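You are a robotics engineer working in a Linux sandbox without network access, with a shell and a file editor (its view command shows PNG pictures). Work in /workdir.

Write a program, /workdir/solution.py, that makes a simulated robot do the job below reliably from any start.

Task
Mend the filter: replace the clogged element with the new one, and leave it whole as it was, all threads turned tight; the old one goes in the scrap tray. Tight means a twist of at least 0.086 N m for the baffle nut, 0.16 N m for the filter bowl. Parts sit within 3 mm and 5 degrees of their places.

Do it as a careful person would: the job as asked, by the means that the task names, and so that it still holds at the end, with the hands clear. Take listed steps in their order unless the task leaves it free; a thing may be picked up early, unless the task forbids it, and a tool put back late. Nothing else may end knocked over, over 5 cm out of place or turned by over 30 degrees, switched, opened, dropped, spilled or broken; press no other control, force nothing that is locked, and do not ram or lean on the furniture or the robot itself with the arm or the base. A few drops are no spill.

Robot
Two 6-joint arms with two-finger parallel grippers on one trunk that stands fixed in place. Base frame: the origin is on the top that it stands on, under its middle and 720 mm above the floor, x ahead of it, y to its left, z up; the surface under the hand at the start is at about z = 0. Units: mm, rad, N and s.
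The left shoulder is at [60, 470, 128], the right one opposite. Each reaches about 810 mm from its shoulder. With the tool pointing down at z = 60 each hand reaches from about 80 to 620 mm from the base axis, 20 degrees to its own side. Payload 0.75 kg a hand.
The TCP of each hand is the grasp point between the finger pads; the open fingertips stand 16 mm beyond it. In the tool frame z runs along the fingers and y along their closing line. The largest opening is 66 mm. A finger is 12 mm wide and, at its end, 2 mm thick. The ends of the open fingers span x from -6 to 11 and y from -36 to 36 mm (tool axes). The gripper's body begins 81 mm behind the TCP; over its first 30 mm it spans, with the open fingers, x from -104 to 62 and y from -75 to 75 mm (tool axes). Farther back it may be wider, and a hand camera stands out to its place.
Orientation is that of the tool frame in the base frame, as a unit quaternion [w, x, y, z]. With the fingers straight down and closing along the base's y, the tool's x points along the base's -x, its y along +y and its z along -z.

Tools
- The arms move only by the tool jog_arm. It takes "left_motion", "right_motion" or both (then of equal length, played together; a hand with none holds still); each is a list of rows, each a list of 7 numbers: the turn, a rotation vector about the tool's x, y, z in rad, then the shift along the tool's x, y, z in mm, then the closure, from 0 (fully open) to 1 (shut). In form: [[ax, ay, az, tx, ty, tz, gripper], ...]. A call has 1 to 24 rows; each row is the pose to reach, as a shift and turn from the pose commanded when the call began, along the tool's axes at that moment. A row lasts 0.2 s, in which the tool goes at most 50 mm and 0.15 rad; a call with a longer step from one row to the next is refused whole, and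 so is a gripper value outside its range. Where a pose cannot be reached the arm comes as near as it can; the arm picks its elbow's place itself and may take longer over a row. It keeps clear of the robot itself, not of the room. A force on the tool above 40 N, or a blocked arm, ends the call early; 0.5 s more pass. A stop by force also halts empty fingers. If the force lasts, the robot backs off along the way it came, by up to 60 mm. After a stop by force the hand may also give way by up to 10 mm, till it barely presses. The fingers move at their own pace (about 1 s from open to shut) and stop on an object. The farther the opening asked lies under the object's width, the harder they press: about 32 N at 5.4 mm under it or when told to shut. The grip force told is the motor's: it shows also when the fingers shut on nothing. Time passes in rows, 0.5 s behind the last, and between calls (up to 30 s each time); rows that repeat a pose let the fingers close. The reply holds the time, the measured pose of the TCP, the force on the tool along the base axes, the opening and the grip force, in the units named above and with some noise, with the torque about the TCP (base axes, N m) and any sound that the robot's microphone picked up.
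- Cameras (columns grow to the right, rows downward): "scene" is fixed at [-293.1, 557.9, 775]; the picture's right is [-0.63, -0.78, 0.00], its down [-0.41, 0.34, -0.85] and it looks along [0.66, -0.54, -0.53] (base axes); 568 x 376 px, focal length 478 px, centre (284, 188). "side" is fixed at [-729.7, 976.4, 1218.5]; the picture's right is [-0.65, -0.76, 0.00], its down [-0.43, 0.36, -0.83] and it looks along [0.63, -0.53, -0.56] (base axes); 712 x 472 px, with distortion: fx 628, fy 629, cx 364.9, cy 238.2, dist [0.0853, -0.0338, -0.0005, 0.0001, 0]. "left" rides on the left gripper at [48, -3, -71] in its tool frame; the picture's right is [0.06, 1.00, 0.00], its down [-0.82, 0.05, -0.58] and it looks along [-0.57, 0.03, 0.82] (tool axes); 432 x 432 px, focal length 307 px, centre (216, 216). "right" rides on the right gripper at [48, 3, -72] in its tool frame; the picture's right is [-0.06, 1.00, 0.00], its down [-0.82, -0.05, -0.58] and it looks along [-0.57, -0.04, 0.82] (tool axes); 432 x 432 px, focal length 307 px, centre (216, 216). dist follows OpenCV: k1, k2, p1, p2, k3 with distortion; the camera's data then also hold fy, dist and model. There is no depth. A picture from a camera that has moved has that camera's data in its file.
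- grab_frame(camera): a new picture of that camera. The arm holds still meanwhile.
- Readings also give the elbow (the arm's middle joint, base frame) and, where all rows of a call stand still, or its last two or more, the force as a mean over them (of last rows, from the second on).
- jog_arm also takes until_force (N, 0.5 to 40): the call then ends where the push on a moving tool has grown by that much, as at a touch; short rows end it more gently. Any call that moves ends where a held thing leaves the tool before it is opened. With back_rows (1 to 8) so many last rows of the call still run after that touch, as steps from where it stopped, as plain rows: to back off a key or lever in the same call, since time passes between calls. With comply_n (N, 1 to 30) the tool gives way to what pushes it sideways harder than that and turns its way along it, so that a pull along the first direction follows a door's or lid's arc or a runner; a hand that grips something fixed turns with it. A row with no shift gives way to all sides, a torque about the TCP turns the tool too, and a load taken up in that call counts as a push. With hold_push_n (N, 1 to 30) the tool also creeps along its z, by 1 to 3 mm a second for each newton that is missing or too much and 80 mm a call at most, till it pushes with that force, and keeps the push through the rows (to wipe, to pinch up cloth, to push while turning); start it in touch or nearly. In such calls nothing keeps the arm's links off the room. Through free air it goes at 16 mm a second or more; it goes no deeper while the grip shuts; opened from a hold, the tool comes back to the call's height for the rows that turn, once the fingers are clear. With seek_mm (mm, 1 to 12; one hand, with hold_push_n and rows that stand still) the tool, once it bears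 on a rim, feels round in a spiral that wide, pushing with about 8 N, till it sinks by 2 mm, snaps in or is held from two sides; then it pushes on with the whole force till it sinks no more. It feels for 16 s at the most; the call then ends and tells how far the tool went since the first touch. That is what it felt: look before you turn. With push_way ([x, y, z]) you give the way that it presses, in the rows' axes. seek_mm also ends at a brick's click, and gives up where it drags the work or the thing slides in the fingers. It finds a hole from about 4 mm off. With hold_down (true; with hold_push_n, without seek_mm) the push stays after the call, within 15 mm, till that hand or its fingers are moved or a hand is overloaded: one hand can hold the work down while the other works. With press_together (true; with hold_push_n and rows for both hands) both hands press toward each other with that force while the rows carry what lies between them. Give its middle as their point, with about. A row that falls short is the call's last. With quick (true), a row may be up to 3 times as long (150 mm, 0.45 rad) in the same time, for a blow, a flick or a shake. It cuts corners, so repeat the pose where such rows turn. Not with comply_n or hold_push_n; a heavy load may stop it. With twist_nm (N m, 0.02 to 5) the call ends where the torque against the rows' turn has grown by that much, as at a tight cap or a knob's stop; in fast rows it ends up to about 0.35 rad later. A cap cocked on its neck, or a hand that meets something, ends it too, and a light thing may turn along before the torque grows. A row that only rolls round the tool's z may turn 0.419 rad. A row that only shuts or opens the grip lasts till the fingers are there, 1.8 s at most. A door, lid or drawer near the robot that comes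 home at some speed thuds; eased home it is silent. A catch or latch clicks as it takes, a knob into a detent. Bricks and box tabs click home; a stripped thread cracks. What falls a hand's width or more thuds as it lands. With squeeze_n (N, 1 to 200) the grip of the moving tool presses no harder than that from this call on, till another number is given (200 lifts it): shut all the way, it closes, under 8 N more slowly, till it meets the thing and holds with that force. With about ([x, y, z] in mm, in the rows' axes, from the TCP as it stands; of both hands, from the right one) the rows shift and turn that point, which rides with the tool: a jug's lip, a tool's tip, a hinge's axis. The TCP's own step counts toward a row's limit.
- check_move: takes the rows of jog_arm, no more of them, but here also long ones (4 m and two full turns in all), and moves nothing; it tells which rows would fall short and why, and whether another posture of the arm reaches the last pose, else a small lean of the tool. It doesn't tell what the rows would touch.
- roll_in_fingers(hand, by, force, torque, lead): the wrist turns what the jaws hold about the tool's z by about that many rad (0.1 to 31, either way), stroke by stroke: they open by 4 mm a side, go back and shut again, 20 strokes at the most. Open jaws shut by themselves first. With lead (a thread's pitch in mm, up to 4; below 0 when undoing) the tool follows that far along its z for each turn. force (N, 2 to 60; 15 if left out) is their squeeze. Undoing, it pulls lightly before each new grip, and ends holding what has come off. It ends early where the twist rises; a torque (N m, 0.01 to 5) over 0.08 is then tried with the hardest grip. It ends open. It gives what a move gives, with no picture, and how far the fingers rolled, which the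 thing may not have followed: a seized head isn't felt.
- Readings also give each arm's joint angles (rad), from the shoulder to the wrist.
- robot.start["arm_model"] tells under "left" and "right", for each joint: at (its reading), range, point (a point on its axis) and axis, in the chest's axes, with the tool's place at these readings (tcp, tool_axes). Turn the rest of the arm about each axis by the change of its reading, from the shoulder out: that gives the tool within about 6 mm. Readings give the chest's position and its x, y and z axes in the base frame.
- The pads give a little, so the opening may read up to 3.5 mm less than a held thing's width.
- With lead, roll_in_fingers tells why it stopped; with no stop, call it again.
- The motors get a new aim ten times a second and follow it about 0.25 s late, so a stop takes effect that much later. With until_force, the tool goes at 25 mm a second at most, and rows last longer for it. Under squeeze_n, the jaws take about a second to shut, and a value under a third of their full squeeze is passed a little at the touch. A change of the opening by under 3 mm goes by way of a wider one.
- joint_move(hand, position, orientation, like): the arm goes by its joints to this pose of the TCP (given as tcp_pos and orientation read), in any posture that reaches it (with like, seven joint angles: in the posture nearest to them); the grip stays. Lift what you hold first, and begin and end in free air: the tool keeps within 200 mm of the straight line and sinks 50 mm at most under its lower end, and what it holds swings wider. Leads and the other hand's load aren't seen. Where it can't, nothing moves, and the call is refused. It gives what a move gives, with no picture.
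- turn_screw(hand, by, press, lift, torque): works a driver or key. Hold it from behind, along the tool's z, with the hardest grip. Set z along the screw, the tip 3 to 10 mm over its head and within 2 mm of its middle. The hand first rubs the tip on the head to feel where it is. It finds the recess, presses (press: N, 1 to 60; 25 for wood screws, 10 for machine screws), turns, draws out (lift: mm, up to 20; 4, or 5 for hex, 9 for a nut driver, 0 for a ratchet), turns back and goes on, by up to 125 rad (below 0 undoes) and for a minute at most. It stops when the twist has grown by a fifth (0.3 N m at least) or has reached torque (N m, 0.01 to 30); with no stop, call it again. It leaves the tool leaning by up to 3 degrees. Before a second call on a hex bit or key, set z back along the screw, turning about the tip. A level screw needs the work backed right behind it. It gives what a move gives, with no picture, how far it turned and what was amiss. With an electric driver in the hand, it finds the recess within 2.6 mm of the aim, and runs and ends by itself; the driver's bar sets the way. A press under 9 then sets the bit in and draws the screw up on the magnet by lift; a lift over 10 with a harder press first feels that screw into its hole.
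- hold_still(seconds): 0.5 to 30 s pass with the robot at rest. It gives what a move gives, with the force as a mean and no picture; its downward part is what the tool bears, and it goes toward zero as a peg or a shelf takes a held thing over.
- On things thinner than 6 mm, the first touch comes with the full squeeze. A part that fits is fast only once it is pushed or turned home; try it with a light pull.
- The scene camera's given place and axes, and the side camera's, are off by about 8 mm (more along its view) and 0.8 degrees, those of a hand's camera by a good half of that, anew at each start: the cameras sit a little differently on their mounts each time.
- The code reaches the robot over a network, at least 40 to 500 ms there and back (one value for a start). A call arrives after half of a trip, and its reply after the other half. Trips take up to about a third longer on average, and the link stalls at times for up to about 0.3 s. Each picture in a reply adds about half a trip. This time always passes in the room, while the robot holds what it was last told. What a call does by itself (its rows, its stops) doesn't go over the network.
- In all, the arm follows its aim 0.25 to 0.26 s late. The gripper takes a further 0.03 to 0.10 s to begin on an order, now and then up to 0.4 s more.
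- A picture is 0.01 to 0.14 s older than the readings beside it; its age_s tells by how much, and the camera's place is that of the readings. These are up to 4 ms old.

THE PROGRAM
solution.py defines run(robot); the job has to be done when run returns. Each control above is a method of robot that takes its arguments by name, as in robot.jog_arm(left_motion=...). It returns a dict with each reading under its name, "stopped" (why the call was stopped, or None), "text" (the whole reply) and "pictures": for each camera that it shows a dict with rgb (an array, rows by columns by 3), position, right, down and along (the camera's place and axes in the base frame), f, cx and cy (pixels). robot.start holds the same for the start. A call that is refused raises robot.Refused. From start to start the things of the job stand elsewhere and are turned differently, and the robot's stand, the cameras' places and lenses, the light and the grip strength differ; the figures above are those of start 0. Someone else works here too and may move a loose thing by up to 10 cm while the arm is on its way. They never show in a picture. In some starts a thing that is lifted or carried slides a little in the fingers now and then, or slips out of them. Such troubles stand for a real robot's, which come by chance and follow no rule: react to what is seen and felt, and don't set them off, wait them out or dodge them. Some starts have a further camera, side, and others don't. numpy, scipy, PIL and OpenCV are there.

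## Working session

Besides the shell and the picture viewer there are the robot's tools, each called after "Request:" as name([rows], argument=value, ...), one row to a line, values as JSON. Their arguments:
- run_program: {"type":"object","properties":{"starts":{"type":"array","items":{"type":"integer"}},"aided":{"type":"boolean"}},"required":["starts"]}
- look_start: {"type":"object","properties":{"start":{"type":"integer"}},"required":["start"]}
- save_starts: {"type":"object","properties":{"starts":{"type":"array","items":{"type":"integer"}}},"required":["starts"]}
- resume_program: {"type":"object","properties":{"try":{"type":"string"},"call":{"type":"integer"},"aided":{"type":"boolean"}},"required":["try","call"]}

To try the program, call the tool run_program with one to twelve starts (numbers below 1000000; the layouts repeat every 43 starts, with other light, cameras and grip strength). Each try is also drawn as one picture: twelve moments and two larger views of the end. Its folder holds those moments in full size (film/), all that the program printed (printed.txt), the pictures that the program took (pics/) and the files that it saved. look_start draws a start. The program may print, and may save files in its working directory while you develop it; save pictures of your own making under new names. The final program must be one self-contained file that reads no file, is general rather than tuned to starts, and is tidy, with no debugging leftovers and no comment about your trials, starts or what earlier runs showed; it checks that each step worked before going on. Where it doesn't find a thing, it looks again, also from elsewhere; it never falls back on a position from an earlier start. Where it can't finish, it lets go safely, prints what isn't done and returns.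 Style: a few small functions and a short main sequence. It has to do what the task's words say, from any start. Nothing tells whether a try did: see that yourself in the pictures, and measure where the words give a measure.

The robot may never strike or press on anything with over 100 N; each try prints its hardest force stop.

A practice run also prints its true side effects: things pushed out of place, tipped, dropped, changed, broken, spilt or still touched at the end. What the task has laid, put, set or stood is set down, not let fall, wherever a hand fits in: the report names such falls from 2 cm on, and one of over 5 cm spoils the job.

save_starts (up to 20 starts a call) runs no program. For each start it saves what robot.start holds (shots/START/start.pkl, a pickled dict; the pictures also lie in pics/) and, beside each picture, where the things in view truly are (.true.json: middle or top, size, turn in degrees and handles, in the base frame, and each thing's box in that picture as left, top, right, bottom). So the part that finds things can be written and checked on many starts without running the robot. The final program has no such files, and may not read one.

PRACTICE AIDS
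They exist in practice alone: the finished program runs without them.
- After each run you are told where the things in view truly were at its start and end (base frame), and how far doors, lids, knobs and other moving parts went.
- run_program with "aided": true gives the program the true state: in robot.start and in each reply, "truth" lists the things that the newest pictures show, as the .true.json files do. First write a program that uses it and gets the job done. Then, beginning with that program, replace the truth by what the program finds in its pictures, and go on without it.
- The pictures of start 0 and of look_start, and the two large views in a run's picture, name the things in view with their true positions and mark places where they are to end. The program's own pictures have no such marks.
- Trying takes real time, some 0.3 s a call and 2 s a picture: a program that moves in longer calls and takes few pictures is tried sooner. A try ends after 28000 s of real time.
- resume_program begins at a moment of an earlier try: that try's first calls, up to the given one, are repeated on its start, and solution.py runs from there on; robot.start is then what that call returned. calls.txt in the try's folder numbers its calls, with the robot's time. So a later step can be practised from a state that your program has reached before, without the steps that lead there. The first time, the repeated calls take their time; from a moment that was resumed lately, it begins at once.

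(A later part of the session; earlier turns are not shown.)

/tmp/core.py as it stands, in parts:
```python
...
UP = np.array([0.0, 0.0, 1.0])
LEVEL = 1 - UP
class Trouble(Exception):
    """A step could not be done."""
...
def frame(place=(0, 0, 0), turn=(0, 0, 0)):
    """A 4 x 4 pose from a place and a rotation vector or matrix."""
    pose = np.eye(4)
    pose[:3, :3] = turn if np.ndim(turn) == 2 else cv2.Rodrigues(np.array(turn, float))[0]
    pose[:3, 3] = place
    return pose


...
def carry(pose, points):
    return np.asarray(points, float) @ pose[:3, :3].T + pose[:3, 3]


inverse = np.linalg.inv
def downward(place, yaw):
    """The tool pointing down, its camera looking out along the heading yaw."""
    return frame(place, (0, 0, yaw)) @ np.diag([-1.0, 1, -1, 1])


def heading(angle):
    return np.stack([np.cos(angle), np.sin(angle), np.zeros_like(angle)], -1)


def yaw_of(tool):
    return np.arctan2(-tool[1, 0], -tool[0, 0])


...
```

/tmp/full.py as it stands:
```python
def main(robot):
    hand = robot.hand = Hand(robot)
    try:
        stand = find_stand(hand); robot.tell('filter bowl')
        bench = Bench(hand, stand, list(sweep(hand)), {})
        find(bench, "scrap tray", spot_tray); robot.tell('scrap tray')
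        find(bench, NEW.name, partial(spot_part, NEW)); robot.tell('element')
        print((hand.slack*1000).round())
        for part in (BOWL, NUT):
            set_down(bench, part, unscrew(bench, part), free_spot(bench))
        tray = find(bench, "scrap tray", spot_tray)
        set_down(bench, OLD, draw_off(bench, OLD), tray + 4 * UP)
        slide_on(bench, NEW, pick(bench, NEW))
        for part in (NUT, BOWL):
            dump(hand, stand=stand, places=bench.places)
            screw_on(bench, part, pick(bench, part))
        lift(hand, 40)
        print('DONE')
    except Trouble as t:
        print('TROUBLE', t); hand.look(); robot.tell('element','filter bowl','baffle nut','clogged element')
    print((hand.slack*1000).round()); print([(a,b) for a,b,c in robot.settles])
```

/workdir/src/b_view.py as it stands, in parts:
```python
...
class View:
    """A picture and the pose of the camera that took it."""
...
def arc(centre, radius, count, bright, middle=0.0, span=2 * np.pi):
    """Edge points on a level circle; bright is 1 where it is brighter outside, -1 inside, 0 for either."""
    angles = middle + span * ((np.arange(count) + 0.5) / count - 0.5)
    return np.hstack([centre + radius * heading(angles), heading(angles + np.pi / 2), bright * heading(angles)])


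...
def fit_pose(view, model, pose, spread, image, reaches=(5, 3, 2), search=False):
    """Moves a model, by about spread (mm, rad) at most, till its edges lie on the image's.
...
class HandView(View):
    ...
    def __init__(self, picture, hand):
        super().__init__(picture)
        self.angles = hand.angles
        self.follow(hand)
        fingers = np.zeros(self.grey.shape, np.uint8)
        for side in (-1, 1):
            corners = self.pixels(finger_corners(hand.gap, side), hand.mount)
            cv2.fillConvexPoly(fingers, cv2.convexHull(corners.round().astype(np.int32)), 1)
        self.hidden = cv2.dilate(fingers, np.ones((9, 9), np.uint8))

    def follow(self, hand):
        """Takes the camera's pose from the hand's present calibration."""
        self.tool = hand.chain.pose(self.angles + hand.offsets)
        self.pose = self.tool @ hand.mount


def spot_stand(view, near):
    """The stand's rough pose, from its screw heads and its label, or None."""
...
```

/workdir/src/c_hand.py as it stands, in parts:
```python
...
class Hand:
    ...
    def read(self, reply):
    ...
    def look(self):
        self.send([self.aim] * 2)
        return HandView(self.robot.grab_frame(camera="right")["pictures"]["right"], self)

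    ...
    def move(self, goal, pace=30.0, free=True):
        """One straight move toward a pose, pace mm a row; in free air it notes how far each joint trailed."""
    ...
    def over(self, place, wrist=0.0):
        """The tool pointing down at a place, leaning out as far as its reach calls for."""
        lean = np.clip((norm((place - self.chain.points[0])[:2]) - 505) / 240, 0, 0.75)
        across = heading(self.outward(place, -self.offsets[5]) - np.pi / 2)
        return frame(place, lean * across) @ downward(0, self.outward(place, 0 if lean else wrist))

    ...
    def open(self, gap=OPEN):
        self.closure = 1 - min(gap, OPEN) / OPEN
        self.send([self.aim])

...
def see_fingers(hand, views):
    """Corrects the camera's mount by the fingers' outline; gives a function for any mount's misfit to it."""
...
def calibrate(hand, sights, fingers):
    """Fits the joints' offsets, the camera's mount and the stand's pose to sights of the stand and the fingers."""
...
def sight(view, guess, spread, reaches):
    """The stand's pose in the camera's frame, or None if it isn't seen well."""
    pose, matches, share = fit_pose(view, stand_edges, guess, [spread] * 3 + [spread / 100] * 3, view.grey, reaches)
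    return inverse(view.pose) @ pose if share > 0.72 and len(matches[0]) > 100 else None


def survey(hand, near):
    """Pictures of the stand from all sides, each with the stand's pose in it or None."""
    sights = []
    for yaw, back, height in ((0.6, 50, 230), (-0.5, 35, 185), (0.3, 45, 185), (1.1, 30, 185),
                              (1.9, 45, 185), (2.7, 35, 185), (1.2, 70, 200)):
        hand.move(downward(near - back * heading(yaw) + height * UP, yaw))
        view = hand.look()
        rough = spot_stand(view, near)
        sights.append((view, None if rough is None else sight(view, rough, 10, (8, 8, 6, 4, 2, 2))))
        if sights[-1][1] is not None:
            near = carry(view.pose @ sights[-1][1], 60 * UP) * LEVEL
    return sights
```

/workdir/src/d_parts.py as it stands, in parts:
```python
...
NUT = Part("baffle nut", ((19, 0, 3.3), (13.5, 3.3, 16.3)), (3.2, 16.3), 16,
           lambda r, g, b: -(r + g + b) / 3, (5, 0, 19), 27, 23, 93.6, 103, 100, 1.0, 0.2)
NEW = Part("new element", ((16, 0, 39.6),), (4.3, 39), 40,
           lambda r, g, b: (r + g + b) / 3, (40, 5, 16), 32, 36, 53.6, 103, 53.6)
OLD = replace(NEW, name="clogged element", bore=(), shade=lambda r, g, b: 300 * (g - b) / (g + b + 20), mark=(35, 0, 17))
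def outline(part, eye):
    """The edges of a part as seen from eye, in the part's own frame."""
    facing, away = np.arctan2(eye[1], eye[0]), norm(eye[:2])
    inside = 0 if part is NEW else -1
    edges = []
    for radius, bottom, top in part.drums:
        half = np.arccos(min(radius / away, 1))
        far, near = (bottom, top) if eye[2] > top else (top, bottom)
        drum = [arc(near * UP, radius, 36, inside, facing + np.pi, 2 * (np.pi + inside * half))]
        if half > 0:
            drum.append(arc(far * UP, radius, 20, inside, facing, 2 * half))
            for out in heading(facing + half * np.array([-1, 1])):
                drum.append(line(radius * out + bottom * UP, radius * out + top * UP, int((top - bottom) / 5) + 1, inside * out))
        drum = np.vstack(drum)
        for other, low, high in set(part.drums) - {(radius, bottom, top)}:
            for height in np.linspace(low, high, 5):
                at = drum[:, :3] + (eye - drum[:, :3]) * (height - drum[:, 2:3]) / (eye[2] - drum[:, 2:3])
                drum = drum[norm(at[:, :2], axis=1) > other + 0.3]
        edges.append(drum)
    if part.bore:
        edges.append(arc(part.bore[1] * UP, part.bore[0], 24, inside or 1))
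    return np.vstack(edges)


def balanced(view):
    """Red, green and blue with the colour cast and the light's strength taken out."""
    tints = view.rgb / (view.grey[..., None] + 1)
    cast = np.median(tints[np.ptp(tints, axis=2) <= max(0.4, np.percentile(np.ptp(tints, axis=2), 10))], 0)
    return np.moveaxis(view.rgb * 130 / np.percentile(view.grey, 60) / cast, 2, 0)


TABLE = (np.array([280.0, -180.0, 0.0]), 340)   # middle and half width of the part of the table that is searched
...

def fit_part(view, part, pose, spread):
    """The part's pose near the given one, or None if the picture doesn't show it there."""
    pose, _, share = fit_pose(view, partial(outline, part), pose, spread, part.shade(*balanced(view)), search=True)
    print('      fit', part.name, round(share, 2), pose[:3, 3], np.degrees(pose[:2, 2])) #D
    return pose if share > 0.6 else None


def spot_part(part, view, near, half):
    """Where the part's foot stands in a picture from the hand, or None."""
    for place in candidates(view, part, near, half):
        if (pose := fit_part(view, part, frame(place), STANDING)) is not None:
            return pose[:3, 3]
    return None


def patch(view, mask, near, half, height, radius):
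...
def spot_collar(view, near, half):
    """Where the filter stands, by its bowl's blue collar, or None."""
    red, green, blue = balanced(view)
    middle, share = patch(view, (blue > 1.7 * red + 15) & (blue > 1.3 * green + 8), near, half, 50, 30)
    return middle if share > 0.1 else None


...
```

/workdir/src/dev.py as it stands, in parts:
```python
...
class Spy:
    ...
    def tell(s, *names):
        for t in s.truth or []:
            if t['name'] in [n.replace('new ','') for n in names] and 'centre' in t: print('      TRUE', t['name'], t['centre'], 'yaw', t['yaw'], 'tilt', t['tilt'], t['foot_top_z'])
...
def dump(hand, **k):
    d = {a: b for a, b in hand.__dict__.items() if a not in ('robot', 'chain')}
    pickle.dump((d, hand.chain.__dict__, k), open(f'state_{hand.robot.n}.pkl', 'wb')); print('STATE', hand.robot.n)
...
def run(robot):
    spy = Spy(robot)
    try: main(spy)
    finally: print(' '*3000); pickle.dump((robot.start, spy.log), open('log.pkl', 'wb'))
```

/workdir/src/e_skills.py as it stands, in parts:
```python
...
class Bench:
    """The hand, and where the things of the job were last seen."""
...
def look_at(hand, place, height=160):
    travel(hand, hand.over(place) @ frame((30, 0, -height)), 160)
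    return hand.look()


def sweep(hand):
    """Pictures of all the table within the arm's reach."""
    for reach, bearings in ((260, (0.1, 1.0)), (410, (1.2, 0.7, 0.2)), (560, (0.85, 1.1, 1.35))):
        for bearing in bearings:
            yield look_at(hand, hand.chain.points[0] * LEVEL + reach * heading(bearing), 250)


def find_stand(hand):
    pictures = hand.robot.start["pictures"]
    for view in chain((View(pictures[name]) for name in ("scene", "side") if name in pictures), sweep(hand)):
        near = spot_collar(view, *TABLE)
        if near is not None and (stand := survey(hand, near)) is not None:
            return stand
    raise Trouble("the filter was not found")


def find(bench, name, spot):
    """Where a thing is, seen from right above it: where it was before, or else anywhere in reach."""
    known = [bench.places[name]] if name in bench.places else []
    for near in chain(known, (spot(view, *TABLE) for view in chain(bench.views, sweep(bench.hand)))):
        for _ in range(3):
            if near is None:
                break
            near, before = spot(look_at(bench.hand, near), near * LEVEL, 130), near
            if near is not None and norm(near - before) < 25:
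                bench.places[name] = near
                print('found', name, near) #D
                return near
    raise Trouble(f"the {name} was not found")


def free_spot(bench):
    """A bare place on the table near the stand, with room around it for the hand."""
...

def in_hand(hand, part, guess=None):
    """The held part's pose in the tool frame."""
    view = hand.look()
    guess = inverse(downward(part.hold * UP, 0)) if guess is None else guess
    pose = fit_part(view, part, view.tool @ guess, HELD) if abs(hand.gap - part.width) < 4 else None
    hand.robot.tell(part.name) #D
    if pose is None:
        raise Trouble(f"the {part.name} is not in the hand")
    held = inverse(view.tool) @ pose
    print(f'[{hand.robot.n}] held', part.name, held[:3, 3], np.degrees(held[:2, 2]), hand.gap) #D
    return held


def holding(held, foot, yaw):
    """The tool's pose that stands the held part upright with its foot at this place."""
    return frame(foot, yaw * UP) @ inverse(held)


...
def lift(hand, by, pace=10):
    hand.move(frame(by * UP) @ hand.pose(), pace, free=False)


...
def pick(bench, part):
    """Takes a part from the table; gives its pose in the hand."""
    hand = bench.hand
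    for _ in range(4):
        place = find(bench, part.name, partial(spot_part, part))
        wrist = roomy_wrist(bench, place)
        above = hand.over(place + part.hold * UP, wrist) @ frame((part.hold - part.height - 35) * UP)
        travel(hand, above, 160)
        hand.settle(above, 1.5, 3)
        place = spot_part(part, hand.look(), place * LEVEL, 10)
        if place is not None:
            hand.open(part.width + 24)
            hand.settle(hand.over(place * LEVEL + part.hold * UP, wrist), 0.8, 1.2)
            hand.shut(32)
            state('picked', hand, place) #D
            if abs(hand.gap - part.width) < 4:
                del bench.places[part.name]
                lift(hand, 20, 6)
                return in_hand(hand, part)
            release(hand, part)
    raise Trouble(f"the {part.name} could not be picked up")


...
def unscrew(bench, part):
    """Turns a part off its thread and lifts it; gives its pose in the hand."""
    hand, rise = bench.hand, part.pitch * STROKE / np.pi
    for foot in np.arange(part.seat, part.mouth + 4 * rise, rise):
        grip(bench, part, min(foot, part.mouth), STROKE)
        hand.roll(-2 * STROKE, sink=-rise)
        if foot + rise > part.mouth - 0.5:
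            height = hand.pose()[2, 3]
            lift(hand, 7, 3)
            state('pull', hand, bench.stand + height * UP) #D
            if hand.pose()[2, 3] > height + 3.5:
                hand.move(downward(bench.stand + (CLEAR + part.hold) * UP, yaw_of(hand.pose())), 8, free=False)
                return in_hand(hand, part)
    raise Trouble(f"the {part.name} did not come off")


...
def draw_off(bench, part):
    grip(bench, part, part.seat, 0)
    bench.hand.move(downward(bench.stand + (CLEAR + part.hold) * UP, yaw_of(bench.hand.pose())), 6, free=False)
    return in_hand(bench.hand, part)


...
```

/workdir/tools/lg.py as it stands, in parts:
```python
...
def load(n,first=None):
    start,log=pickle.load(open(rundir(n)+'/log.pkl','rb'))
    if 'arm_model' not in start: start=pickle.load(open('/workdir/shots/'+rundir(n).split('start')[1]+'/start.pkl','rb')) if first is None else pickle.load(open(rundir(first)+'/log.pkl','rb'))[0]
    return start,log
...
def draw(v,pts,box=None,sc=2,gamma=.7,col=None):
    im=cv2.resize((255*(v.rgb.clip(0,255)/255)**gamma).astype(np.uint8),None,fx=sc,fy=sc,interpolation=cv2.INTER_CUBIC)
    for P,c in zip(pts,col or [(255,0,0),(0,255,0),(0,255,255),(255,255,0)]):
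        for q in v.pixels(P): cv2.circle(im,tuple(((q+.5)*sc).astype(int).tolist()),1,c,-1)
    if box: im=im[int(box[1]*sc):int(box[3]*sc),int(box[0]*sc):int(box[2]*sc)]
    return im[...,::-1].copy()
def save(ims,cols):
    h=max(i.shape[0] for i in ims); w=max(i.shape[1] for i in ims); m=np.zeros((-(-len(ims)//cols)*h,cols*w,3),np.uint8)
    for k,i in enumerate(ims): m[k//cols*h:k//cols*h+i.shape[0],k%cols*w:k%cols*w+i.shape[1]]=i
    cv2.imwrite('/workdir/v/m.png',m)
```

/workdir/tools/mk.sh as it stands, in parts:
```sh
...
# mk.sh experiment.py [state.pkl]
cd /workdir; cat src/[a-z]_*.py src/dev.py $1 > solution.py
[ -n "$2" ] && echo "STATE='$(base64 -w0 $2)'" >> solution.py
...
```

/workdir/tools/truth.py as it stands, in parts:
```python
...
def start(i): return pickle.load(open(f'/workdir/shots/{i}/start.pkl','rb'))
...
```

View /workdir/v/m.png

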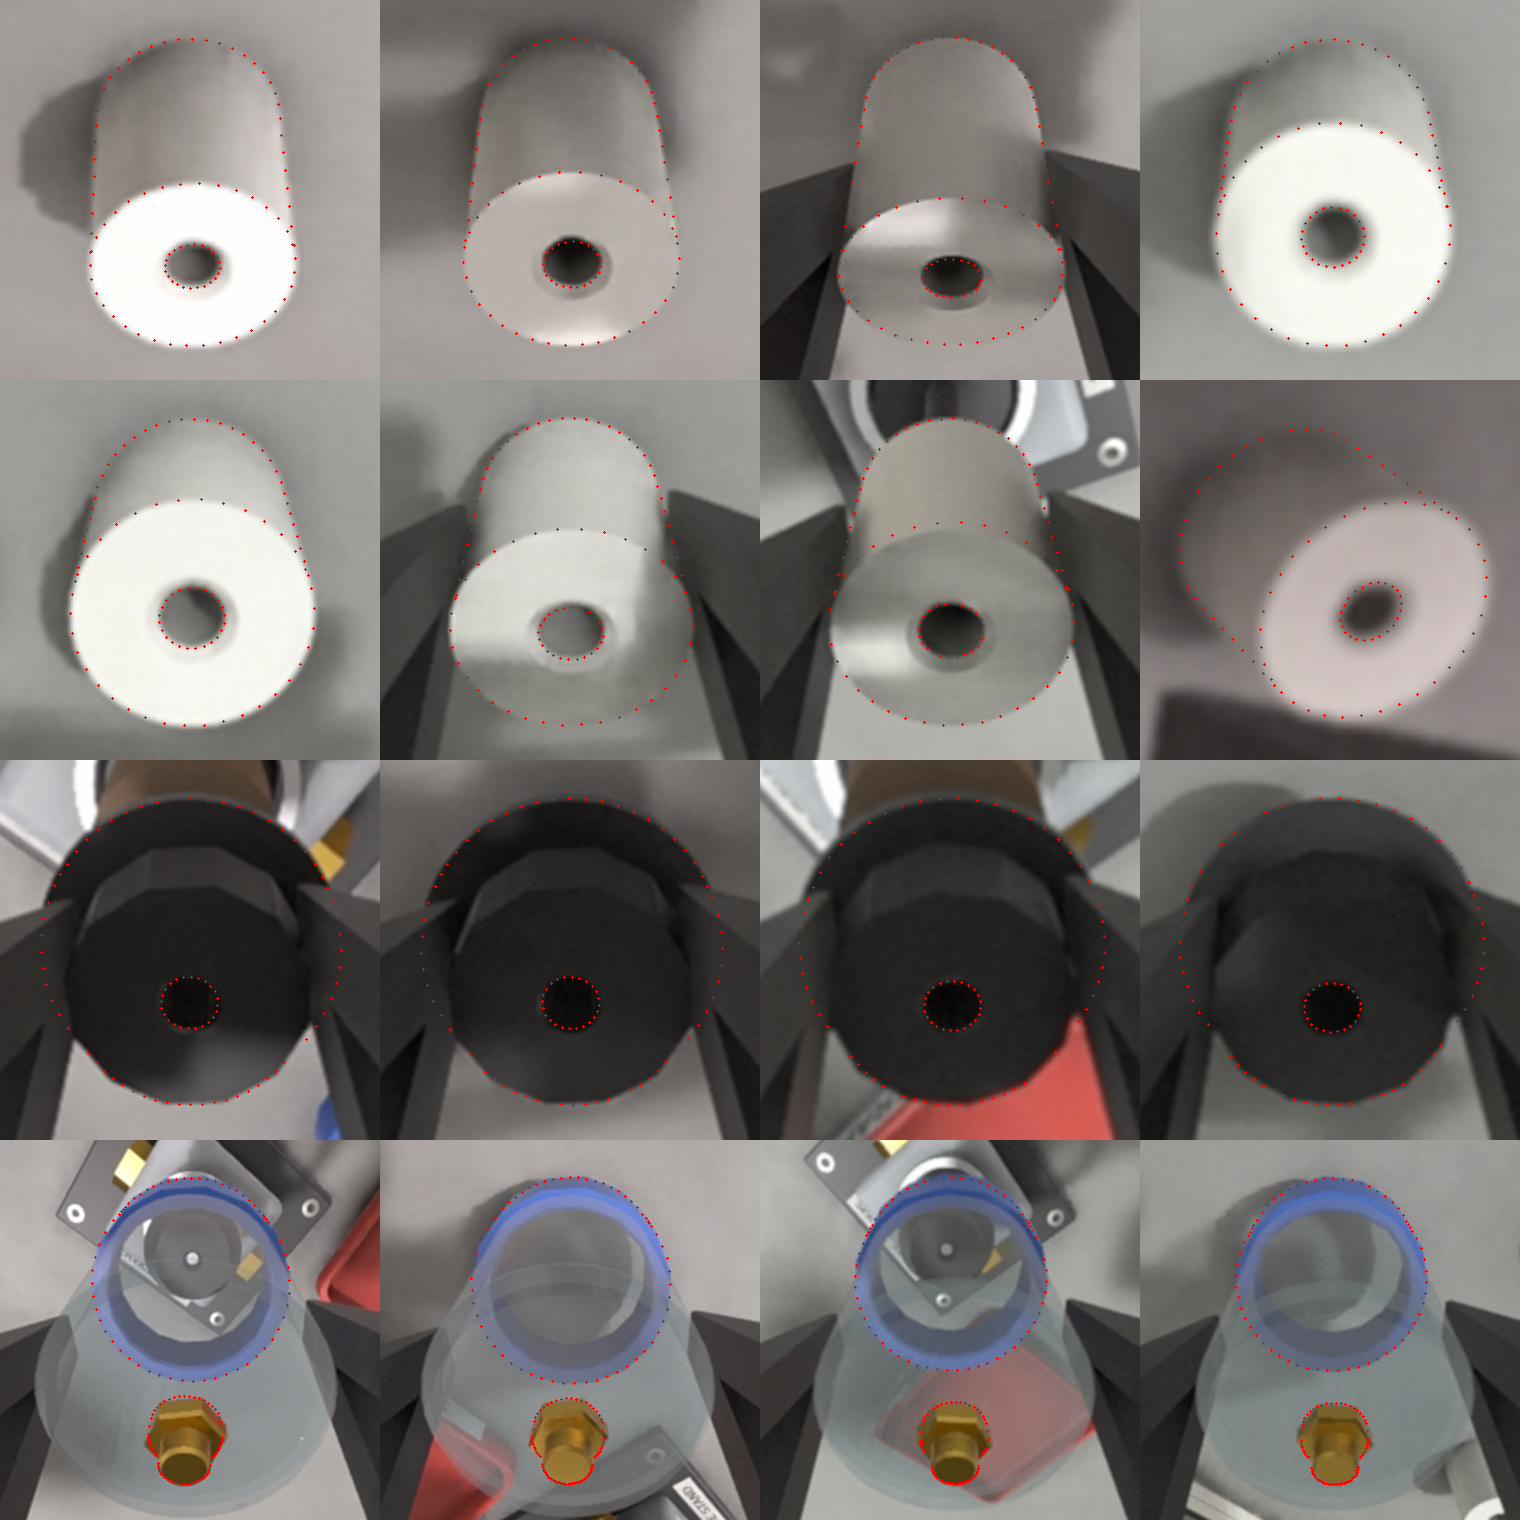

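```bash
cd /workdir && python3 - <<'E'
s=open('src/d_parts.py').read()
s=s.replace('''        drum = [arc(near * UP, radius, 36, inside, facing + np.pi, 2 * (np.pi + inside * half))]
        if half > 0:
''','''        drum = [arc(near * UP, radius, 30, inside, facing + np.pi, 2 * (np.pi - half))]
        if half > 0:
            drum.append(arc(near * UP, radius, 12 if part.bore else 0, 0, facing, 2 * half))
''')
a=s.index('HELD ='); b=s.index('def spot_part')
s=s[:a]+'''

def fit_part(view, part, pose, spread):
    """The part's pose near the given one, or None if the picture doesn't show it there."""
    pivot = np.r_[(part.hold - 10) * UP, np.zeros(6)]
    FITS.append((getattr(view, 'call', 0), part.name, pose, spread)) #D
    pose, _, share = fit_pose(view, lambda eye: outline(part, eye + pivot[:3]) - pivot, pose @ frame(pivot[:3]),
                              np.array(spread), part.shade(*balanced(view)), search=True)
    pose = pose @ frame(-pivot[:3])
    print('      fit', FITS[-1][0], part.name, round(share, 2), pose[:3, 3], np.degrees(pose[:2, 2])) #D
    return pose if share > 0.6 else None


FITS = [] #D
'''+s[b:]
s=s.replace("(40, 5, 16), 32, 36,","(40, 5, 16), 31, 33,").replace("27, 23, 93.6","26.5, 22, 93.6")
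open('src/d_parts.py','w').write(s)

s=open('src/b_view.py').read()
s=s.replace('''        self.follow(hand)
''','''        self.follow(hand)
        self.call = getattr(hand.robot, 'n', 0) #D
''',1)
open('src/b_view.py','w').write(s)

s=open('src/c_hand.py').read()
a=s.index('def survey')
s=s[:a]+'''def survey(hand, near):
    """Pictures of the stand from all sides, and the sights of it in them."""
    views, sights = [], []
    for yaw, back, height in ((0.6, 50, 230), (-0.5, 35, 185), (0.3, 45, 185), (1.1, 30, 185),
                              (1.9, 45, 185), (2.7, 35, 185), (1.2, 70, 200)):
        hand.move(downward(near - back * heading(yaw) + height * UP, yaw))
        views.append(view := hand.look())
        rough = spot_stand(view, near)
        if rough is not None and (seen := sight(view, rough, 10, (8, 8, 6, 4, 2, 2))) is not None:
            sights.append((view, seen))
            near = carry(view.pose @ seen, 40 * UP) * LEVEL
    return views, sights

'''
open('src/c_hand.py','w').write(s)

s=open('src/e_skills.py').read()
a=s.index('def find_stand'); b=s.index('def find(')
s=s[:a]+'''def find_stand(hand):
    pictures = hand.robot.start["pictures"]
    for view in chain((View(pictures[name]) for name in ("scene", "side") if name in pictures), sweep(hand)):
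        near = spot_collar(view, *TABLE)
        if near is not None and (near := spot_collar(look_at(hand, near, 250), near, 150)) is not None:
            views, sights = survey(hand, near)
            if len(sights) >= 3:
                return views, sights
    raise Trouble("the filter was not found")


def set_up(hand):
    """Finds the filter, calibrates the arm on it and looks over the table."""
    views, sights = find_stand(hand)
    fingers = see_fingers(hand, views)
    stand = calibrate(hand, sights, fingers)
    views = [*sweep(hand), *(view.follow(hand) for view in views)]
    sights = [(view, seen) for view in views[::-1] if (seen := sight(view, stand, 3, (5, 3, 2, 2))) is not None]
    if len(sights) < 4:
        raise Trouble("the arm could not be calibrated on the stand")
    stand = calibrate(hand, sights, fingers)
    return Bench(hand, stand[:3, 3], [view.follow(hand) for view in views], {})


'''+s[b:]
a=s.index('def in_hand'); b=s.index('def holding')
s=s[:a]+'''def in_hand(hand, part, held):
    """The held part's pose in the tool frame, looked at anew since it may have slid."""
    view = hand.look()
    spread = (0.4, 0.4, 6, 0.0006 * part.height, 0.0006 * part.height, 1e-4)
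    pose = fit_part(view, part, view.tool @ held, spread) if abs(hand.gap - part.width) < 4 else None
    hand.robot.tell(part.name) #D
    if pose is None:
        raise Trouble(f"the {part.name} is not in the hand")
    held = inverse(view.tool) @ pose
    print(f'[{hand.robot.n}] held', part.name, held[:3, 3], np.degrees(held[:2, 2]), hand.gap) #D
    return held


def upright(hand, foot):
    """The pose in the tool frame of a part that stands upright with its foot at this place."""
    return inverse(hand.pose()) @ frame(foot, yaw_of(hand.pose()) * UP)


'''+s[b:]
s=s.replace('''hand.over(place * LEVEL + part.hold * UP, wrist), 0.8, 1.2)''','''hand.over(place + part.hold * UP, wrist), 0.8, 1.2)''')
s=s.replace('''                lift(hand, 20, 6)
                return in_hand(hand, part)
''','''                held = upright(hand, place)
                held[1, 3] = 0
                pose = fit_part(hand.look(), part, hand.pose() @ held, (1.5, 0.4, 0.3, 0.004, 0.004, 1e-4))
                print('guess', held[:3, 3]) #D
                held = held if pose is None else inverse(hand.pose()) @ pose
                print('first', held[:3, 3], np.degrees(held[:2, 2])) #D
                lift(hand, 20, 6)
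                return held
''')
s=s.replace('''            height = hand.pose()[2, 3]
            lift''','''            height = hand.pose()[2, 3]
            lift''').replace('''                return in_hand(hand, part)
''','''                return in_hand(hand, part, inverse(downward(part.hold * UP, 0)))
''').replace("return in_hand(bench.hand, part)","return in_hand(bench.hand, part, inverse(downward(part.hold * UP, 0)))")
open('src/e_skills.py','w').write(s)
s=open('src/b_view.py').read()
s=s.replace('''        self.pose = self.tool @ hand.mount
''','''        self.pose = self.tool @ hand.mount
        return self
''')
open('src/b_view.py','w').write(s)
s=open('src/dev.py').read()
s=s.replace("pickle.dump((robot.start, spy.log), open('log.pkl', 'wb'))","pickle.dump((robot.start, spy.log), open('log.pkl', 'wb')); pickle.dump(FITS, open('fits.pkl', 'wb'))")
open('src/dev.py','w').write(s)
s=open('/tmp/full.py').read()
s=s.replace('''        stand = find_stand(hand); robot.tell('filter bowl')
        bench = Bench(hand, stand, list(sweep(hand)), {})
''','''        bench = set_up(hand); stand = bench.stand; robot.tell('filter bowl')
''')
open('/tmp/full.py','w').write(s)
E
tools/mk.sh /tmp/full.py
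```

```text
(no output)
```

Request:
run_program(starts=[1,5,23,16], aided=true)

```text
start 1: the program ran to its end; ended at 771 s after 479 calls; force stops 0; side effects: none; picture: runs/016_start1/film.png
truly, at the start (base frame, mm): element middle [317.0, 52.0, 20.0], turned -35.0 degrees; baffle nut middle [283.0, -70.0, 102.0], turned -90.0 degrees; filter bowl middle [283.0, -70.0, 89.0], turned -90.0 degrees; clogged element middle [283.0, -70.0, 74.0], turned -90.0 degrees; scrap tray top [364.0, -209.0, 4.0], turned -82.0 degrees; finished rotor middle [318.0, 490.0, 95.0], turned -90.0 degrees; steel hub middle [458.0, 571.0, 28.0], turned -90.0 degrees; scrap tray middle [364.0, -209.0, 10.0], turned -82.0 degrees; moulded carrier middle [428.0, 320.0, 24.0], turned -90.0 degrees; leaflet middle [632.0, 530.0, 133.0], turned -90.0 degrees; leaflet middle [571.0, -166.0, 133.0], turned -85.0 degrees; aluminium sleeve middle [283.0, 320.0, 21.0], turned -90.0 degrees; yellow tray middle [308.0, 680.0, 10.0], turned -90.0 degrees
truly, at the end (base frame, mm): element middle [283.0, -71.0, 74.0], turned -46.0 degrees; baffle nut middle [283.0, -70.0, 102.0], turned 8.0 degrees; filter bowl middle [283.0, -70.0, 89.0], turned 164.0 degrees; clogged element middle [369.0, -206.0, 24.0], turned -110.0 degrees; scrap tray top [364.0, -209.0, 4.0], turned -82.0 degrees; finished rotor middle [318.0, 490.0, 95.0], turned -90.0 degrees; scrap tray middle [364.0, -209.0, 10.0], turned -82.0 degrees; steel hub middle [458.0, 571.0, 28.0], turned -90.0 degrees; moulded carrier middle [428.0, 320.0, 24.0], turned -90.0 degrees; leaflet middle [632.0, 530.0, 133.0], turned -90.0 degrees; aluminium sleeve middle [283.0, 320.0, 21.0], turned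 -90.0 degrees; leaflet middle [571.0, -166.0, 133.0], turned -85.0 degrees; yellow tray middle [308.0, 680.0, 10.0], turned -90.0 degrees

start 5: the program ran to its end; ended at 43 s after 38 calls; force stops 0; side effects: none; picture: runs/016_start5/film.png
truly, at the start (base frame, mm): element middle [320.0, -147.0, 20.0], turned -79.0 degrees; baffle nut middle [233.0, -20.0, 102.0], turned -90.0 degrees; filter bowl middle [233.0, -20.0, 89.0], turned -90.0 degrees; clogged element middle [233.0, -20.0, 74.0], turned -90.0 degrees; scrap tray top [158.0, -169.0, 4.0], turned -169.0 degrees; finished rotor middle [268.0, 540.0, 95.0], turned -90.0 degrees; aluminium sleeve middle [233.0, 370.0, 21.0], turned -90.0 degrees; moulded carrier middle [378.0, 370.0, 24.0], turned -90.0 degrees; steel hub middle [408.0, 621.0, 28.0], turned -90.0 degrees; leaflet middle [582.0, 580.0, 133.0], turned -90.0 degrees; yellow tray middle [258.0, 730.0, 10.0], turned -90.0 degrees
truly, at the end (base frame, mm): element middle [320.0, -147.0, 20.0], turned -79.0 degrees; baffle nut middle [233.0, -20.0, 102.0], turned -90.0 degrees; filter bowl middle [233.0, -20.0, 89.0], turned -90.0 degrees; clogged element middle [233.0, -20.0, 74.0], turned -90.0 degrees; scrap tray top [158.0, -169.0, 4.0], turned -169.0 degrees; finished rotor middle [268.0, 540.0, 95.0], turned -90.0 degrees; scrap tray middle [158.0, -169.0, 10.0], turned -169.0 degrees; aluminium sleeve middle [233.0, 370.0, 21.0], turned -90.0 degrees; moulded carrier middle [378.0, 370.0, 24.0], turned -90.0 degrees; steel hub middle [408.0, 621.0, 28.0], turned -90.0 degrees; leaflet middle [582.0, 580.0, 133.0], turned -90.0 degrees; leaflet middle [526.0, -142.0, 133.0], turned -93.0 degrees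; yellow tray middle [258.0, 730.0, 10.0], turned -90.0 degrees

start 23: the program ran to its end; ended at 161 s after 104 calls; force stops 0; side effects: af baffle is still touched; picture: runs/016_start23/film.png
truly, at the start (base frame, mm): element middle [101.0, -17.0, 20.0], turned -130.0 degrees; baffle nut middle [233.0, -20.0, 102.0], turned -90.0 degrees; filter bowl middle [233.0, -20.0, 89.0], turned -90.0 degrees; clogged element middle [233.0, -20.0, 74.0], turned -90.0 degrees; scrap tray top [278.0, -290.0, 4.0], turned -90.0 degrees; finished rotor middle [268.0, 540.0, 95.0], turned -90.0 degrees; aluminium sleeve middle [233.0, 370.0, 21.0], turned -90.0 degrees; moulded carrier middle [378.0, 370.0, 24.0], turned -90.0 degrees; steel hub middle [408.0, 621.0, 28.0], turned -90.0 degrees; scrap tray middle [278.0, -290.0, 10.0], turned -90.0 degrees; leaflet middle [582.0, 580.0, 133.0], turned -90.0 degrees; yellow tray middle [258.0, 730.0, 10.0], turned -90.0 degrees
truly, at the end (base frame, mm): element middle [101.0, -17.0, 20.0], turned -130.0 degrees; baffle nut middle [233.0, -20.0, 102.0], turned -89.0 degrees; filter bowl middle [182.0, -149.0, 47.0], turned 6.0 degrees; clogged element middle [233.0, -20.0, 74.0], turned -90.0 degrees; scrap tray top [278.0, -290.0, 4.0], turned -90.0 degrees; leaflet middle [478.0, 29.0, 133.0], turned -86.0 degrees; finished rotor middle [268.0, 540.0, 95.0], turned -90.0 degrees; scrap tray middle [278.0, -290.0, 10.0], turned -90.0 degrees; aluminium sleeve middle [233.0, 370.0, 21.0], turned -90.0 degrees; moulded carrier middle [378.0, 370.0, 24.0], turned -90.0 degrees; steel hub middle [408.0, 621.0, 28.0], turned -90.0 degrees; leaflet middle [582.0, 580.0, 133.0], turned -90.0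 degrees; yellow tray middle [258.0, 730.0, 10.0], turned -90.0 degrees

start 16: the program ran to its end; ended at 684 s after 410 calls; force stops 0; side effects: none; picture: runs/016_start16/film.png
truly, at the start (base frame, mm): element middle [143.0, -84.0, 20.0], turned 114.0 degrees; baffle nut middle [233.0, -120.0, 102.0], turned -90.0 degrees; filter bowl middle [233.0, -120.0, 89.0], turned -90.0 degrees; clogged element middle [233.0, -120.0, 74.0], turned -90.0 degrees; scrap tray top [144.0, -239.0, 4.0], turned 78.0 degrees; finished rotor middle [268.0, 440.0, 95.0], turned -90.0 degrees; steel hub middle [408.0, 521.0, 28.0], turned -90.0 degrees; yellow tray middle [258.0, 630.0, 10.0], turned -90.0 degrees; leaflet middle [582.0, 480.0, 133.0], turned -90.0 degrees; aluminium sleeve middle [233.0, 270.0, 21.0], turned -90.0 degrees; moulded carrier middle [378.0, 270.0, 24.0], turned -90.0 degrees; leaflet middle [498.0, -189.0, 133.0], turned -79.0 degrees; scrap tray middle [144.0, -239.0, 10.0], turned 78.0 degrees
truly, at the end (base frame, mm): element middle [233.0, -120.0, 74.0], turned 81.0 degrees; baffle nut middle [233.0, -120.0, 102.0], turned 13.0 degrees; filter bowl middle [233.0, -120.0, 89.0], turned 169.0 degrees; clogged element middle [147.0, -236.0, 24.0], turned -84.0 degrees; scrap tray top [144.0, -238.0, 4.0], turned 78.0 degrees; finished rotor middle [268.0, 440.0, 95.0], turned -90.0 degrees; scrap tray middle [144.0, -238.0, 10.0], turned 78.0 degrees; leaflet middle [498.0, -189.0, 133.0], turned -79.0 degrees; steel hub middle [408.0, 521.0, 28.0], turned -90.0 degrees; yellow tray middle [258.0, 630.0, 10.0], turned -90.0 degrees; leaflet middle [582.0, 480.0, 133.0], turned -90.0 degrees; aluminium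 sleeve middle [233.0, 270.0, 21.0], turned -90.0 degrees; moulded carrier middle [378.0, 270.0, 24.0], turned -90.0 degrees
```

```bash
cd /workdir; for d in runs/016*; do echo == $d; grep -v '^ *$' $d/printed.txt | cut -c1-190 | grep -v '^ *\[\]$' | grep -v '\] grip' | grep -E -B12 'TROUBLE|DONE|Error'; done
```

```text
== runs/016_start1
      fit 425 filter bowl 0.9 [302.01 -84.79  59.59] [1.13 0.26]
      TRUE filter bowl [282.0, -71.0, 105.0] yaw 166.0 tilt 0 [59.0, 152.0]
[425] held filter bowl [-4.37 -0.9  76.95] [6.23 0.89] 52.4
      TRUE filter bowl [284.0, -71.0, 103.0] yaw 166.0 tilt 2 [55.0, 151.0]
[446]    lowered -3.2 [-1.  9. -1.  0. -0. -4. 12. 13.  8.] [ 0.   0.8 -0.3] tilt [5.6 3.4] roll -2.805 gap 52.4 F [-3.4 -4.6  8.3] T [ 0.01 -0.2  -0.03] lead [-3. 20.  7.  5. -6. -5.]  707.
      TRUE filter bowl [283.0, -70.0, 93.0] yaw 166.0 tilt 0 [46.0, 139.0]
[450] stroke [ -1.9  -0.6 114.8] tilt [5.2 3.3] roll 2.834 gap 52.9 F [ 0.6  0.4 -0.7] T [ 0.25 -0.31  0.05] lead [ 1.  7.  2.  0.  8. 15.]  721.0
[459] stroke [ -0.7   0.6 111.3] tilt [0.2 0.2] roll 2.839 gap 53.1 F [ 5.8  8.2 -1.4] T [-0.15  0.38  0.09] lead [ -1. -20.  -2.   0.   7.  10.]  742.3
[467] stroke [ -0.8   0.2 109.8] tilt [-0.   0.2] roll -1.612 gap 52.4 F [-0.8 -1.   0. ] T [-0.28  0.21 -0.3 ] lead [  0.   0.   0.   0.   0. -25.] stopped in row 9 (right hand): the torque
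twists [-0.15 -0.05  0.22  0.38  0.48]
      fit 478 filter bowl 0.78 [303.07 -83.83  41.47] [ 0.4  -0.03]
      TRUE filter bowl [283.0, -70.0, 89.0] yaw 164.0 tilt 0 [42.0, 135.0]
DONE
== runs/016_start16
      fit 367 filter bowl 0.75 [ 234.64 -119.25  119.64] [1.41 0.55]
      TRUE filter bowl [231.0, -118.0, 165.0] yaw 169.0 tilt 1 [118.0, 212.0]
[367] held filter bowl [-2.34 -0.49 66.38] [2.86 0.45] 52.3
      TRUE filter bowl [233.0, -121.0, 102.0] yaw 169.0 tilt 2 [55.0, 150.0]
[380]    lowered -2.4 [ 6.  6.  5. -4.  5.  4. 14. 17.] [-0.4  0.4 -0. ] tilt [2.3 1.9] roll -2.828 gap 52.3 F [-0.7  0.3 17.1] T [-0.41  0.29  0.  ] lead [ -0.  16.  11.  -6. -13.  -2.]  62
      TRUE filter bowl [233.0, -120.0, 93.0] yaw 169.0 tilt 0 [46.0, 139.0]
[384] stroke [ -1.    0.1 107.9] tilt [2.6 1.9] roll 2.834 gap 52.3 F [-2.1  0.1  2.2] T [-0.08 -0.39  0.06] lead [-3. 12.  4.  0.  0. 16.]  637.9
[392] stroke [ -0.6   0.7 109.7] tilt [0.2 0.2] roll 2.835 gap 53.0 F [-1.9 -0.8  4. ] T [-0.21 -0.18  0.06] lead [-5. 12.  2. -1.  2. 14.]  658.5
[397] stroke [  0.1  -0.6 109.4] tilt [0.3 0.1] roll -1.687 gap 52.3 F [-1.1 -1.3  0.3] T [ 0.03 -0.05 -0.34] lead [  0.   0.   0.   0.   0. -28.] stopped in row 9 (right hand): the torque g
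twists [-0.16  0.09  0.22  0.34  0.32  0.36]
      fit 409 filter bowl 0.76 [ 237.51 -120.56   42.49] [ 0.11 -0.25]
      TRUE filter bowl [233.0, -120.0, 89.0] yaw 169.0 tilt 0 [42.0, 135.0]
DONE
== runs/016_start23
[[-10. -28. -16.   8.  -3.  -6.]
 [ -1.   2.   3.  11.   3.  -2.]]
[75] pull [1.  0.6 4.6] tilt [-0.1  0. ] roll -2.843 gap 52.8 F [-0.6 -2.3 -5.9] T [ 0.25 -0.08  0.02] lead [ -5. -38. -12.  11.   5.  -1.]  119.4
      fit 78 filter bowl 0.7 [226.02 -14.5  126.46] [1.   1.74]
      TRUE filter bowl [232.0, -20.0, 172.0] yaw 169.0 tilt 0 [125.0, 219.0]
[78] held filter bowl [-1.81 -0.12 67.91] [ 1.77 -0.08] 52.8
spot [ 180. -145.    0.] [ 25. 146. 174.  91.  25.  63.  50.]
      fit 83 filter bowl 0.77 [ 181.15 -147.71   25.11] [-0.07  0.6 ]
      TRUE filter bowl [184.0, -151.0, 71.0] yaw 5.0 tilt 2 [23.0, 119.0]
[83] held filter bowl [-1.43 -0.06 67.49] [ 1.42 -0.08] 52.8
[90]    lowered -2.0 [ 4.  3. -1.  6. 10. 17.] [-0.2  0.1  0.8] tilt [-0.4 -1.3] roll 0.007 gap 52.8 F [ 0.   0.  17.4] T [-0.22  0.04 -0.13] lead [  0.   7.   8.  12. -15.  -9.]  141.9
      TRUE filter bowl [182.0, -149.0, 47.0] yaw 6.0 tilt 0 [0.0, 93.0]
TROUBLE the baffle nut was not gripped on the filter
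== runs/016_start5
TROUBLE the filter was not found
```

```bash
cd /workdir && grep -A3 'grip' runs/016_start23/printed.txt | tail -8 | cut -c1-200; cat > /tmp/a.py <<'E'
import sys,time; sys.path.insert(0,'/workdir/tools')
from lg import *
s,log=load((16,23))
for k,name,a,o,st in log[-16:]:
    if name=='jog_arm': print(k,len(a['right_motion']),a['right_motion'][-1][-1],o['right_tcp_pos'],o['right_finger_gap'],o['right_gripper_force'],o['t'])
V=views((16,5)); ims=[draw(v,[],sc=.9,gamma=1) for k,v,t in V[:7]]
for k,v,t in V: print(k,v.tool[:3,3],spot_collar(v,*TABLE))
ims.append(draw(views((16,23))[-1][1],[],sc=.9))
save(ims,4)
E
python3 /tmp/a.py; grep -v '^ *$' runs/016_start1/printed.txt | cut -c1-170 | sed -n '/clogged/,$p' | grep -v 'stroke\|grip' | tail -62 | head -48
```

```text
      fit 78 filter bowl 0.7 [226.02 -14.5  126.46] [1.   1.74]
      TRUE filter bowl [232.0, -20.0, 172.0] yaw 169.0 tilt 0 [125.0, 219.0]
--
[102] grip [ 0.3  0.2 -3.6] tilt [0.2 0.1] roll 2.856 gap 36.4 F [3.4 4.2 4.7] T [-0.22  0.06 -0.16] lead [-0. -2. -3. 14.  4. -8.]  159.4
TROUBLE the baffle nut was not gripped on the filter
      TRUE element [101.0, -17.0, 20.0] yaw -130.0 tilt 0 [0.0, 40.0]
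      TRUE baffle nut [233.0, -20.0, 102.0] yaw -89.0 tilt 0 [94.0, 110.0]
      TRUE filter bowl [182.0, -149.0, 47.0] yaw 6.0 tilt 0 [0.0, 93.0]
89 2 1.0 [190.0, -151.8, 66.6] 52.8 32.9 140.9
90 2 1.0 [189.4, -152.3, 65.8] 52.8 32.3 141.9
91 1 1.0 [189.4, -152.3, 65.7] 52.8 32.6 142.7
92 1 0.0 [189.6, -151.7, 65.7] 66.1 0.0 143.7
93 7 0.0 [190.7, -150.1, 122.7] 66.1 0.0 145.7
94 1 0.0 [190.4, -149.9, 123.5] 66.1 0.0 146.4
95 2 0.0 [190.5, -149.7, 123.9] 66.1 0.2 147.4
97 4 0.0 [190.7, -149.2, 168.7] 66.1 0.0 148.9
98 24 0.0 [230.0, -48.4, 164.9] 66.1 0.1 154.3
99 6 0.0 [239.7, -22.2, 164.6] 66.1 0.1 156.1
100 2 0.0 [239.1, -21.4, 139.0] 66.1 0.0 157.1
101 2 0.0 [239.0, -21.5, 110.1] 66.1 0.0 158.1
102 1 1.0 [239.2, -21.5, 107.9] 36.4 33.0 159.4
103 2 1.0 [239.2, -21.4, 107.8] 36.4 32.9 160.4
3 [200.4 -21.7 244.2] None
6 [199.8 -55.  233.4] None
9 [ 289.1 -446.4  248.9] None
12 [ 180.1 -279.   250.8] [217.17  15.07   0.  ]
15 [207.7 -20.  245.7] None
18 [ 196.5 -114.5  241.7] [197.69 -13.04   0.  ]
21 [190.1 -40.1 248.4] None
24 [ 351.  -224.6  245. ] None
27 [ 431.9 -394.8  255.2] None
30 [ 373.  -112.8  235.9] None
33 [276.5 -47.  235.1] None
36 [161.7  -7.8 232.5] None
38 [161.6  -7.6 232.7] None
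[229] picked [-2.2 -0.5 31.4] tilt [ 8.3 15. ] roll -0.0 gap 30.8 F [ 6.6  9.4 -0.3] T [ 0.09 -0.12  0.01] lead [  1. -27.   6.  10.  -0.  -3.]  380.2
      fit 231 new element 0.68 [339.05  37.84   0.06] [ 0.1  -0.16]
guess [ 7.91  0.   30.41]
first [ 8.22 -0.06 30.53] [-17.04   0.22]
      fit 237 new element 0.86 [302.7  -83.4  119.36] [-0.68 -2.63]
      TRUE element [283.0, -70.0, 138.0] yaw -46.0 tilt 1 [118.0, 158.0]
[237] held new element [ 8.42  0.32 31.43] [-14.94  -0.57] 30.1
      TRUE element [284.0, -70.0, 125.0] yaw -46.0 tilt 2 [104.0, 145.0]
[263]    lowered -1.9 [5. 4. 5. 4. 4. 3. 5. 4. 6. 7. 3. 6. 6. 8. 7. 8. 8. 9.] [-1.7 -0.1  1.7] tilt [ 8.5 12.1] roll 0.014 gap 30.1 F [-4.1 -3.9  9.1] T [-0.21  0.19  0. 
      TRUE element [283.0, -70.0, 74.0] yaw -46.0 tilt 1 [54.0, 95.0]
      fit 271 new element 0.75 [302.63 -84.34  55.06] [0.2  0.15]
      TRUE element [283.0, -71.0, 74.0] yaw -46.0 tilt 0 [54.0, 94.0]
STATE 271
      fit 275 baffle nut 1.0 [ 232.83 -209.4    -0.03] [-0.05 -0.05]
found baffle nut [ 232.83 -209.4    -0.03]
      fit 280 baffle nut 0.92 [ 231.86 -208.43   -0.08] [-0.15 -0.07]
[284] picked [-0.6 -0.4 20.9] tilt [ 0.1 -0.1] roll 0.009 gap 26.2 F [1.8 2.1 7. ] T [-0.32  0.18  0.01] lead [ -3.   9.   5.  14.  -2. -16.]  443.6
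      fit 286 baffle nut 0.75 [ 231.57 -208.32    0.07] [-0.06 -0.04]
guess [-0.63  0.   20.92]
first [-0.56  0.1  20.78] [ 0.08 -0.1 ]
      fit 293 baffle nut 0.83 [302.97 -83.86 116.88] [0.84 0.82]
      TRUE baffle nut [283.0, -70.0, 125.0] yaw 28.0 tilt 1 [117.0, 133.0]
[293] held baffle nut [-0.78  0.06 21.1 ] [ 1.2  -0.14] 26.2
      TRUE baffle nut [283.0, -70.0, 117.0] yaw 28.0 tilt 2 [108.0, 125.0]
[308]    lowered -3.6 [ 0.  4.  4.  1.  5.  2.  8. 16.] [-0.4  0.5 -0.4] tilt [0.9 0.9] roll -2.847 gap 26.2 F [ 1.3  1.2 15.6] T [-0.44  0.18  0.06] lead [ -4.  11.  13.
      TRUE baffle nut [283.0, -70.0, 108.0] yaw 28.0 tilt 0 [100.0, 116.0]
twists [-0.07  0.13  0.4   0.34]
      fit 365 baffle nut 0.78 [302.78 -84.17  93.2 ] [-0.24  0.87]
      TRUE baffle nut [283.0, -70.0, 102.0] yaw 8.0 tilt 0 [94.0, 110.0]
STATE 365
      fit 369 filter bowl 0.95 [171.8  -38.73   1.85] [-0.55 -0.96]
found filter bowl [171.8  -38.73   1.85]
      fit 373 filter bowl 0.82 [171.41 -38.32   0.49] [-0.29 -0.89]
[377] picked [ 0.7 -0.4 66.4] tilt [ 0. -0.] roll 0.002 gap 52.4 F [0.6 2.4 7.6] T [-0.43 -0.06  0.1 ] lead [-3. 14.  0. 12.  1. -8.]  626.3
      fit 379 filter bowl 0.67 [172.56 -38.98   0.14] [-0.69 -0.92]
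guess [-0.18  0.   66.45]
first [ 0.32 -0.55 66.79] [0.93 0.4 ]
      fit 386 filter bowl 0.73 [302.44 -84.59 117.25] [0.77 0.61]
      TRUE filter bowl [282.0, -70.0, 163.0] yaw 166.0 tilt 1 [116.0, 211.0]
[386] held filter bowl [ 0.28 -0.42 68.66] [1.45 0.43] 52.4
      TRUE filter bowl [284.0, -71.0, 100.0] yaw 166.0 tilt 2 [52.0, 148.0]
[396]    lowered 1.9 [11.  9. 13. 12. 16.] [3.  1.8 7.9] tilt [2.  1.5] roll -2.839 gap 52.4 F [ 6.4  6.4 15.9] T [-0.26  0.25  0.07] lead [ 3. 21. 14.  5. -3.  2.]  654.
      TRUE filter bowl [284.0, -69.0, 96.0] yaw 166.0 tilt 2 [48.0, 143.0]
      fit 401 filter bowl 0.76 [300.84 -83.72  63.72] [2.76 1.52]
      TRUE filter bowl [283.0, -69.0, 109.0] yaw 166.0 tilt 1 [62.0, 157.0]
[401] held filter bowl [-3.44 -0.45 70.3 ] [4.98 0.57] 52.4
      TRUE filter bowl [283.0, -70.0, 93.0] yaw 166.0 tilt 0 [46.0, 139.0]
[420]    lowered 2.8 [ 2. 15.] [-0.4  0.5  5.5] tilt [4.2 2.9] roll -2.823 gap 52.4 F [ 0.3 -0.8 15.2] T [-0.4   0.08  0.11] lead [-3. 31. 15. -4. -3. 10.]  680.0
```

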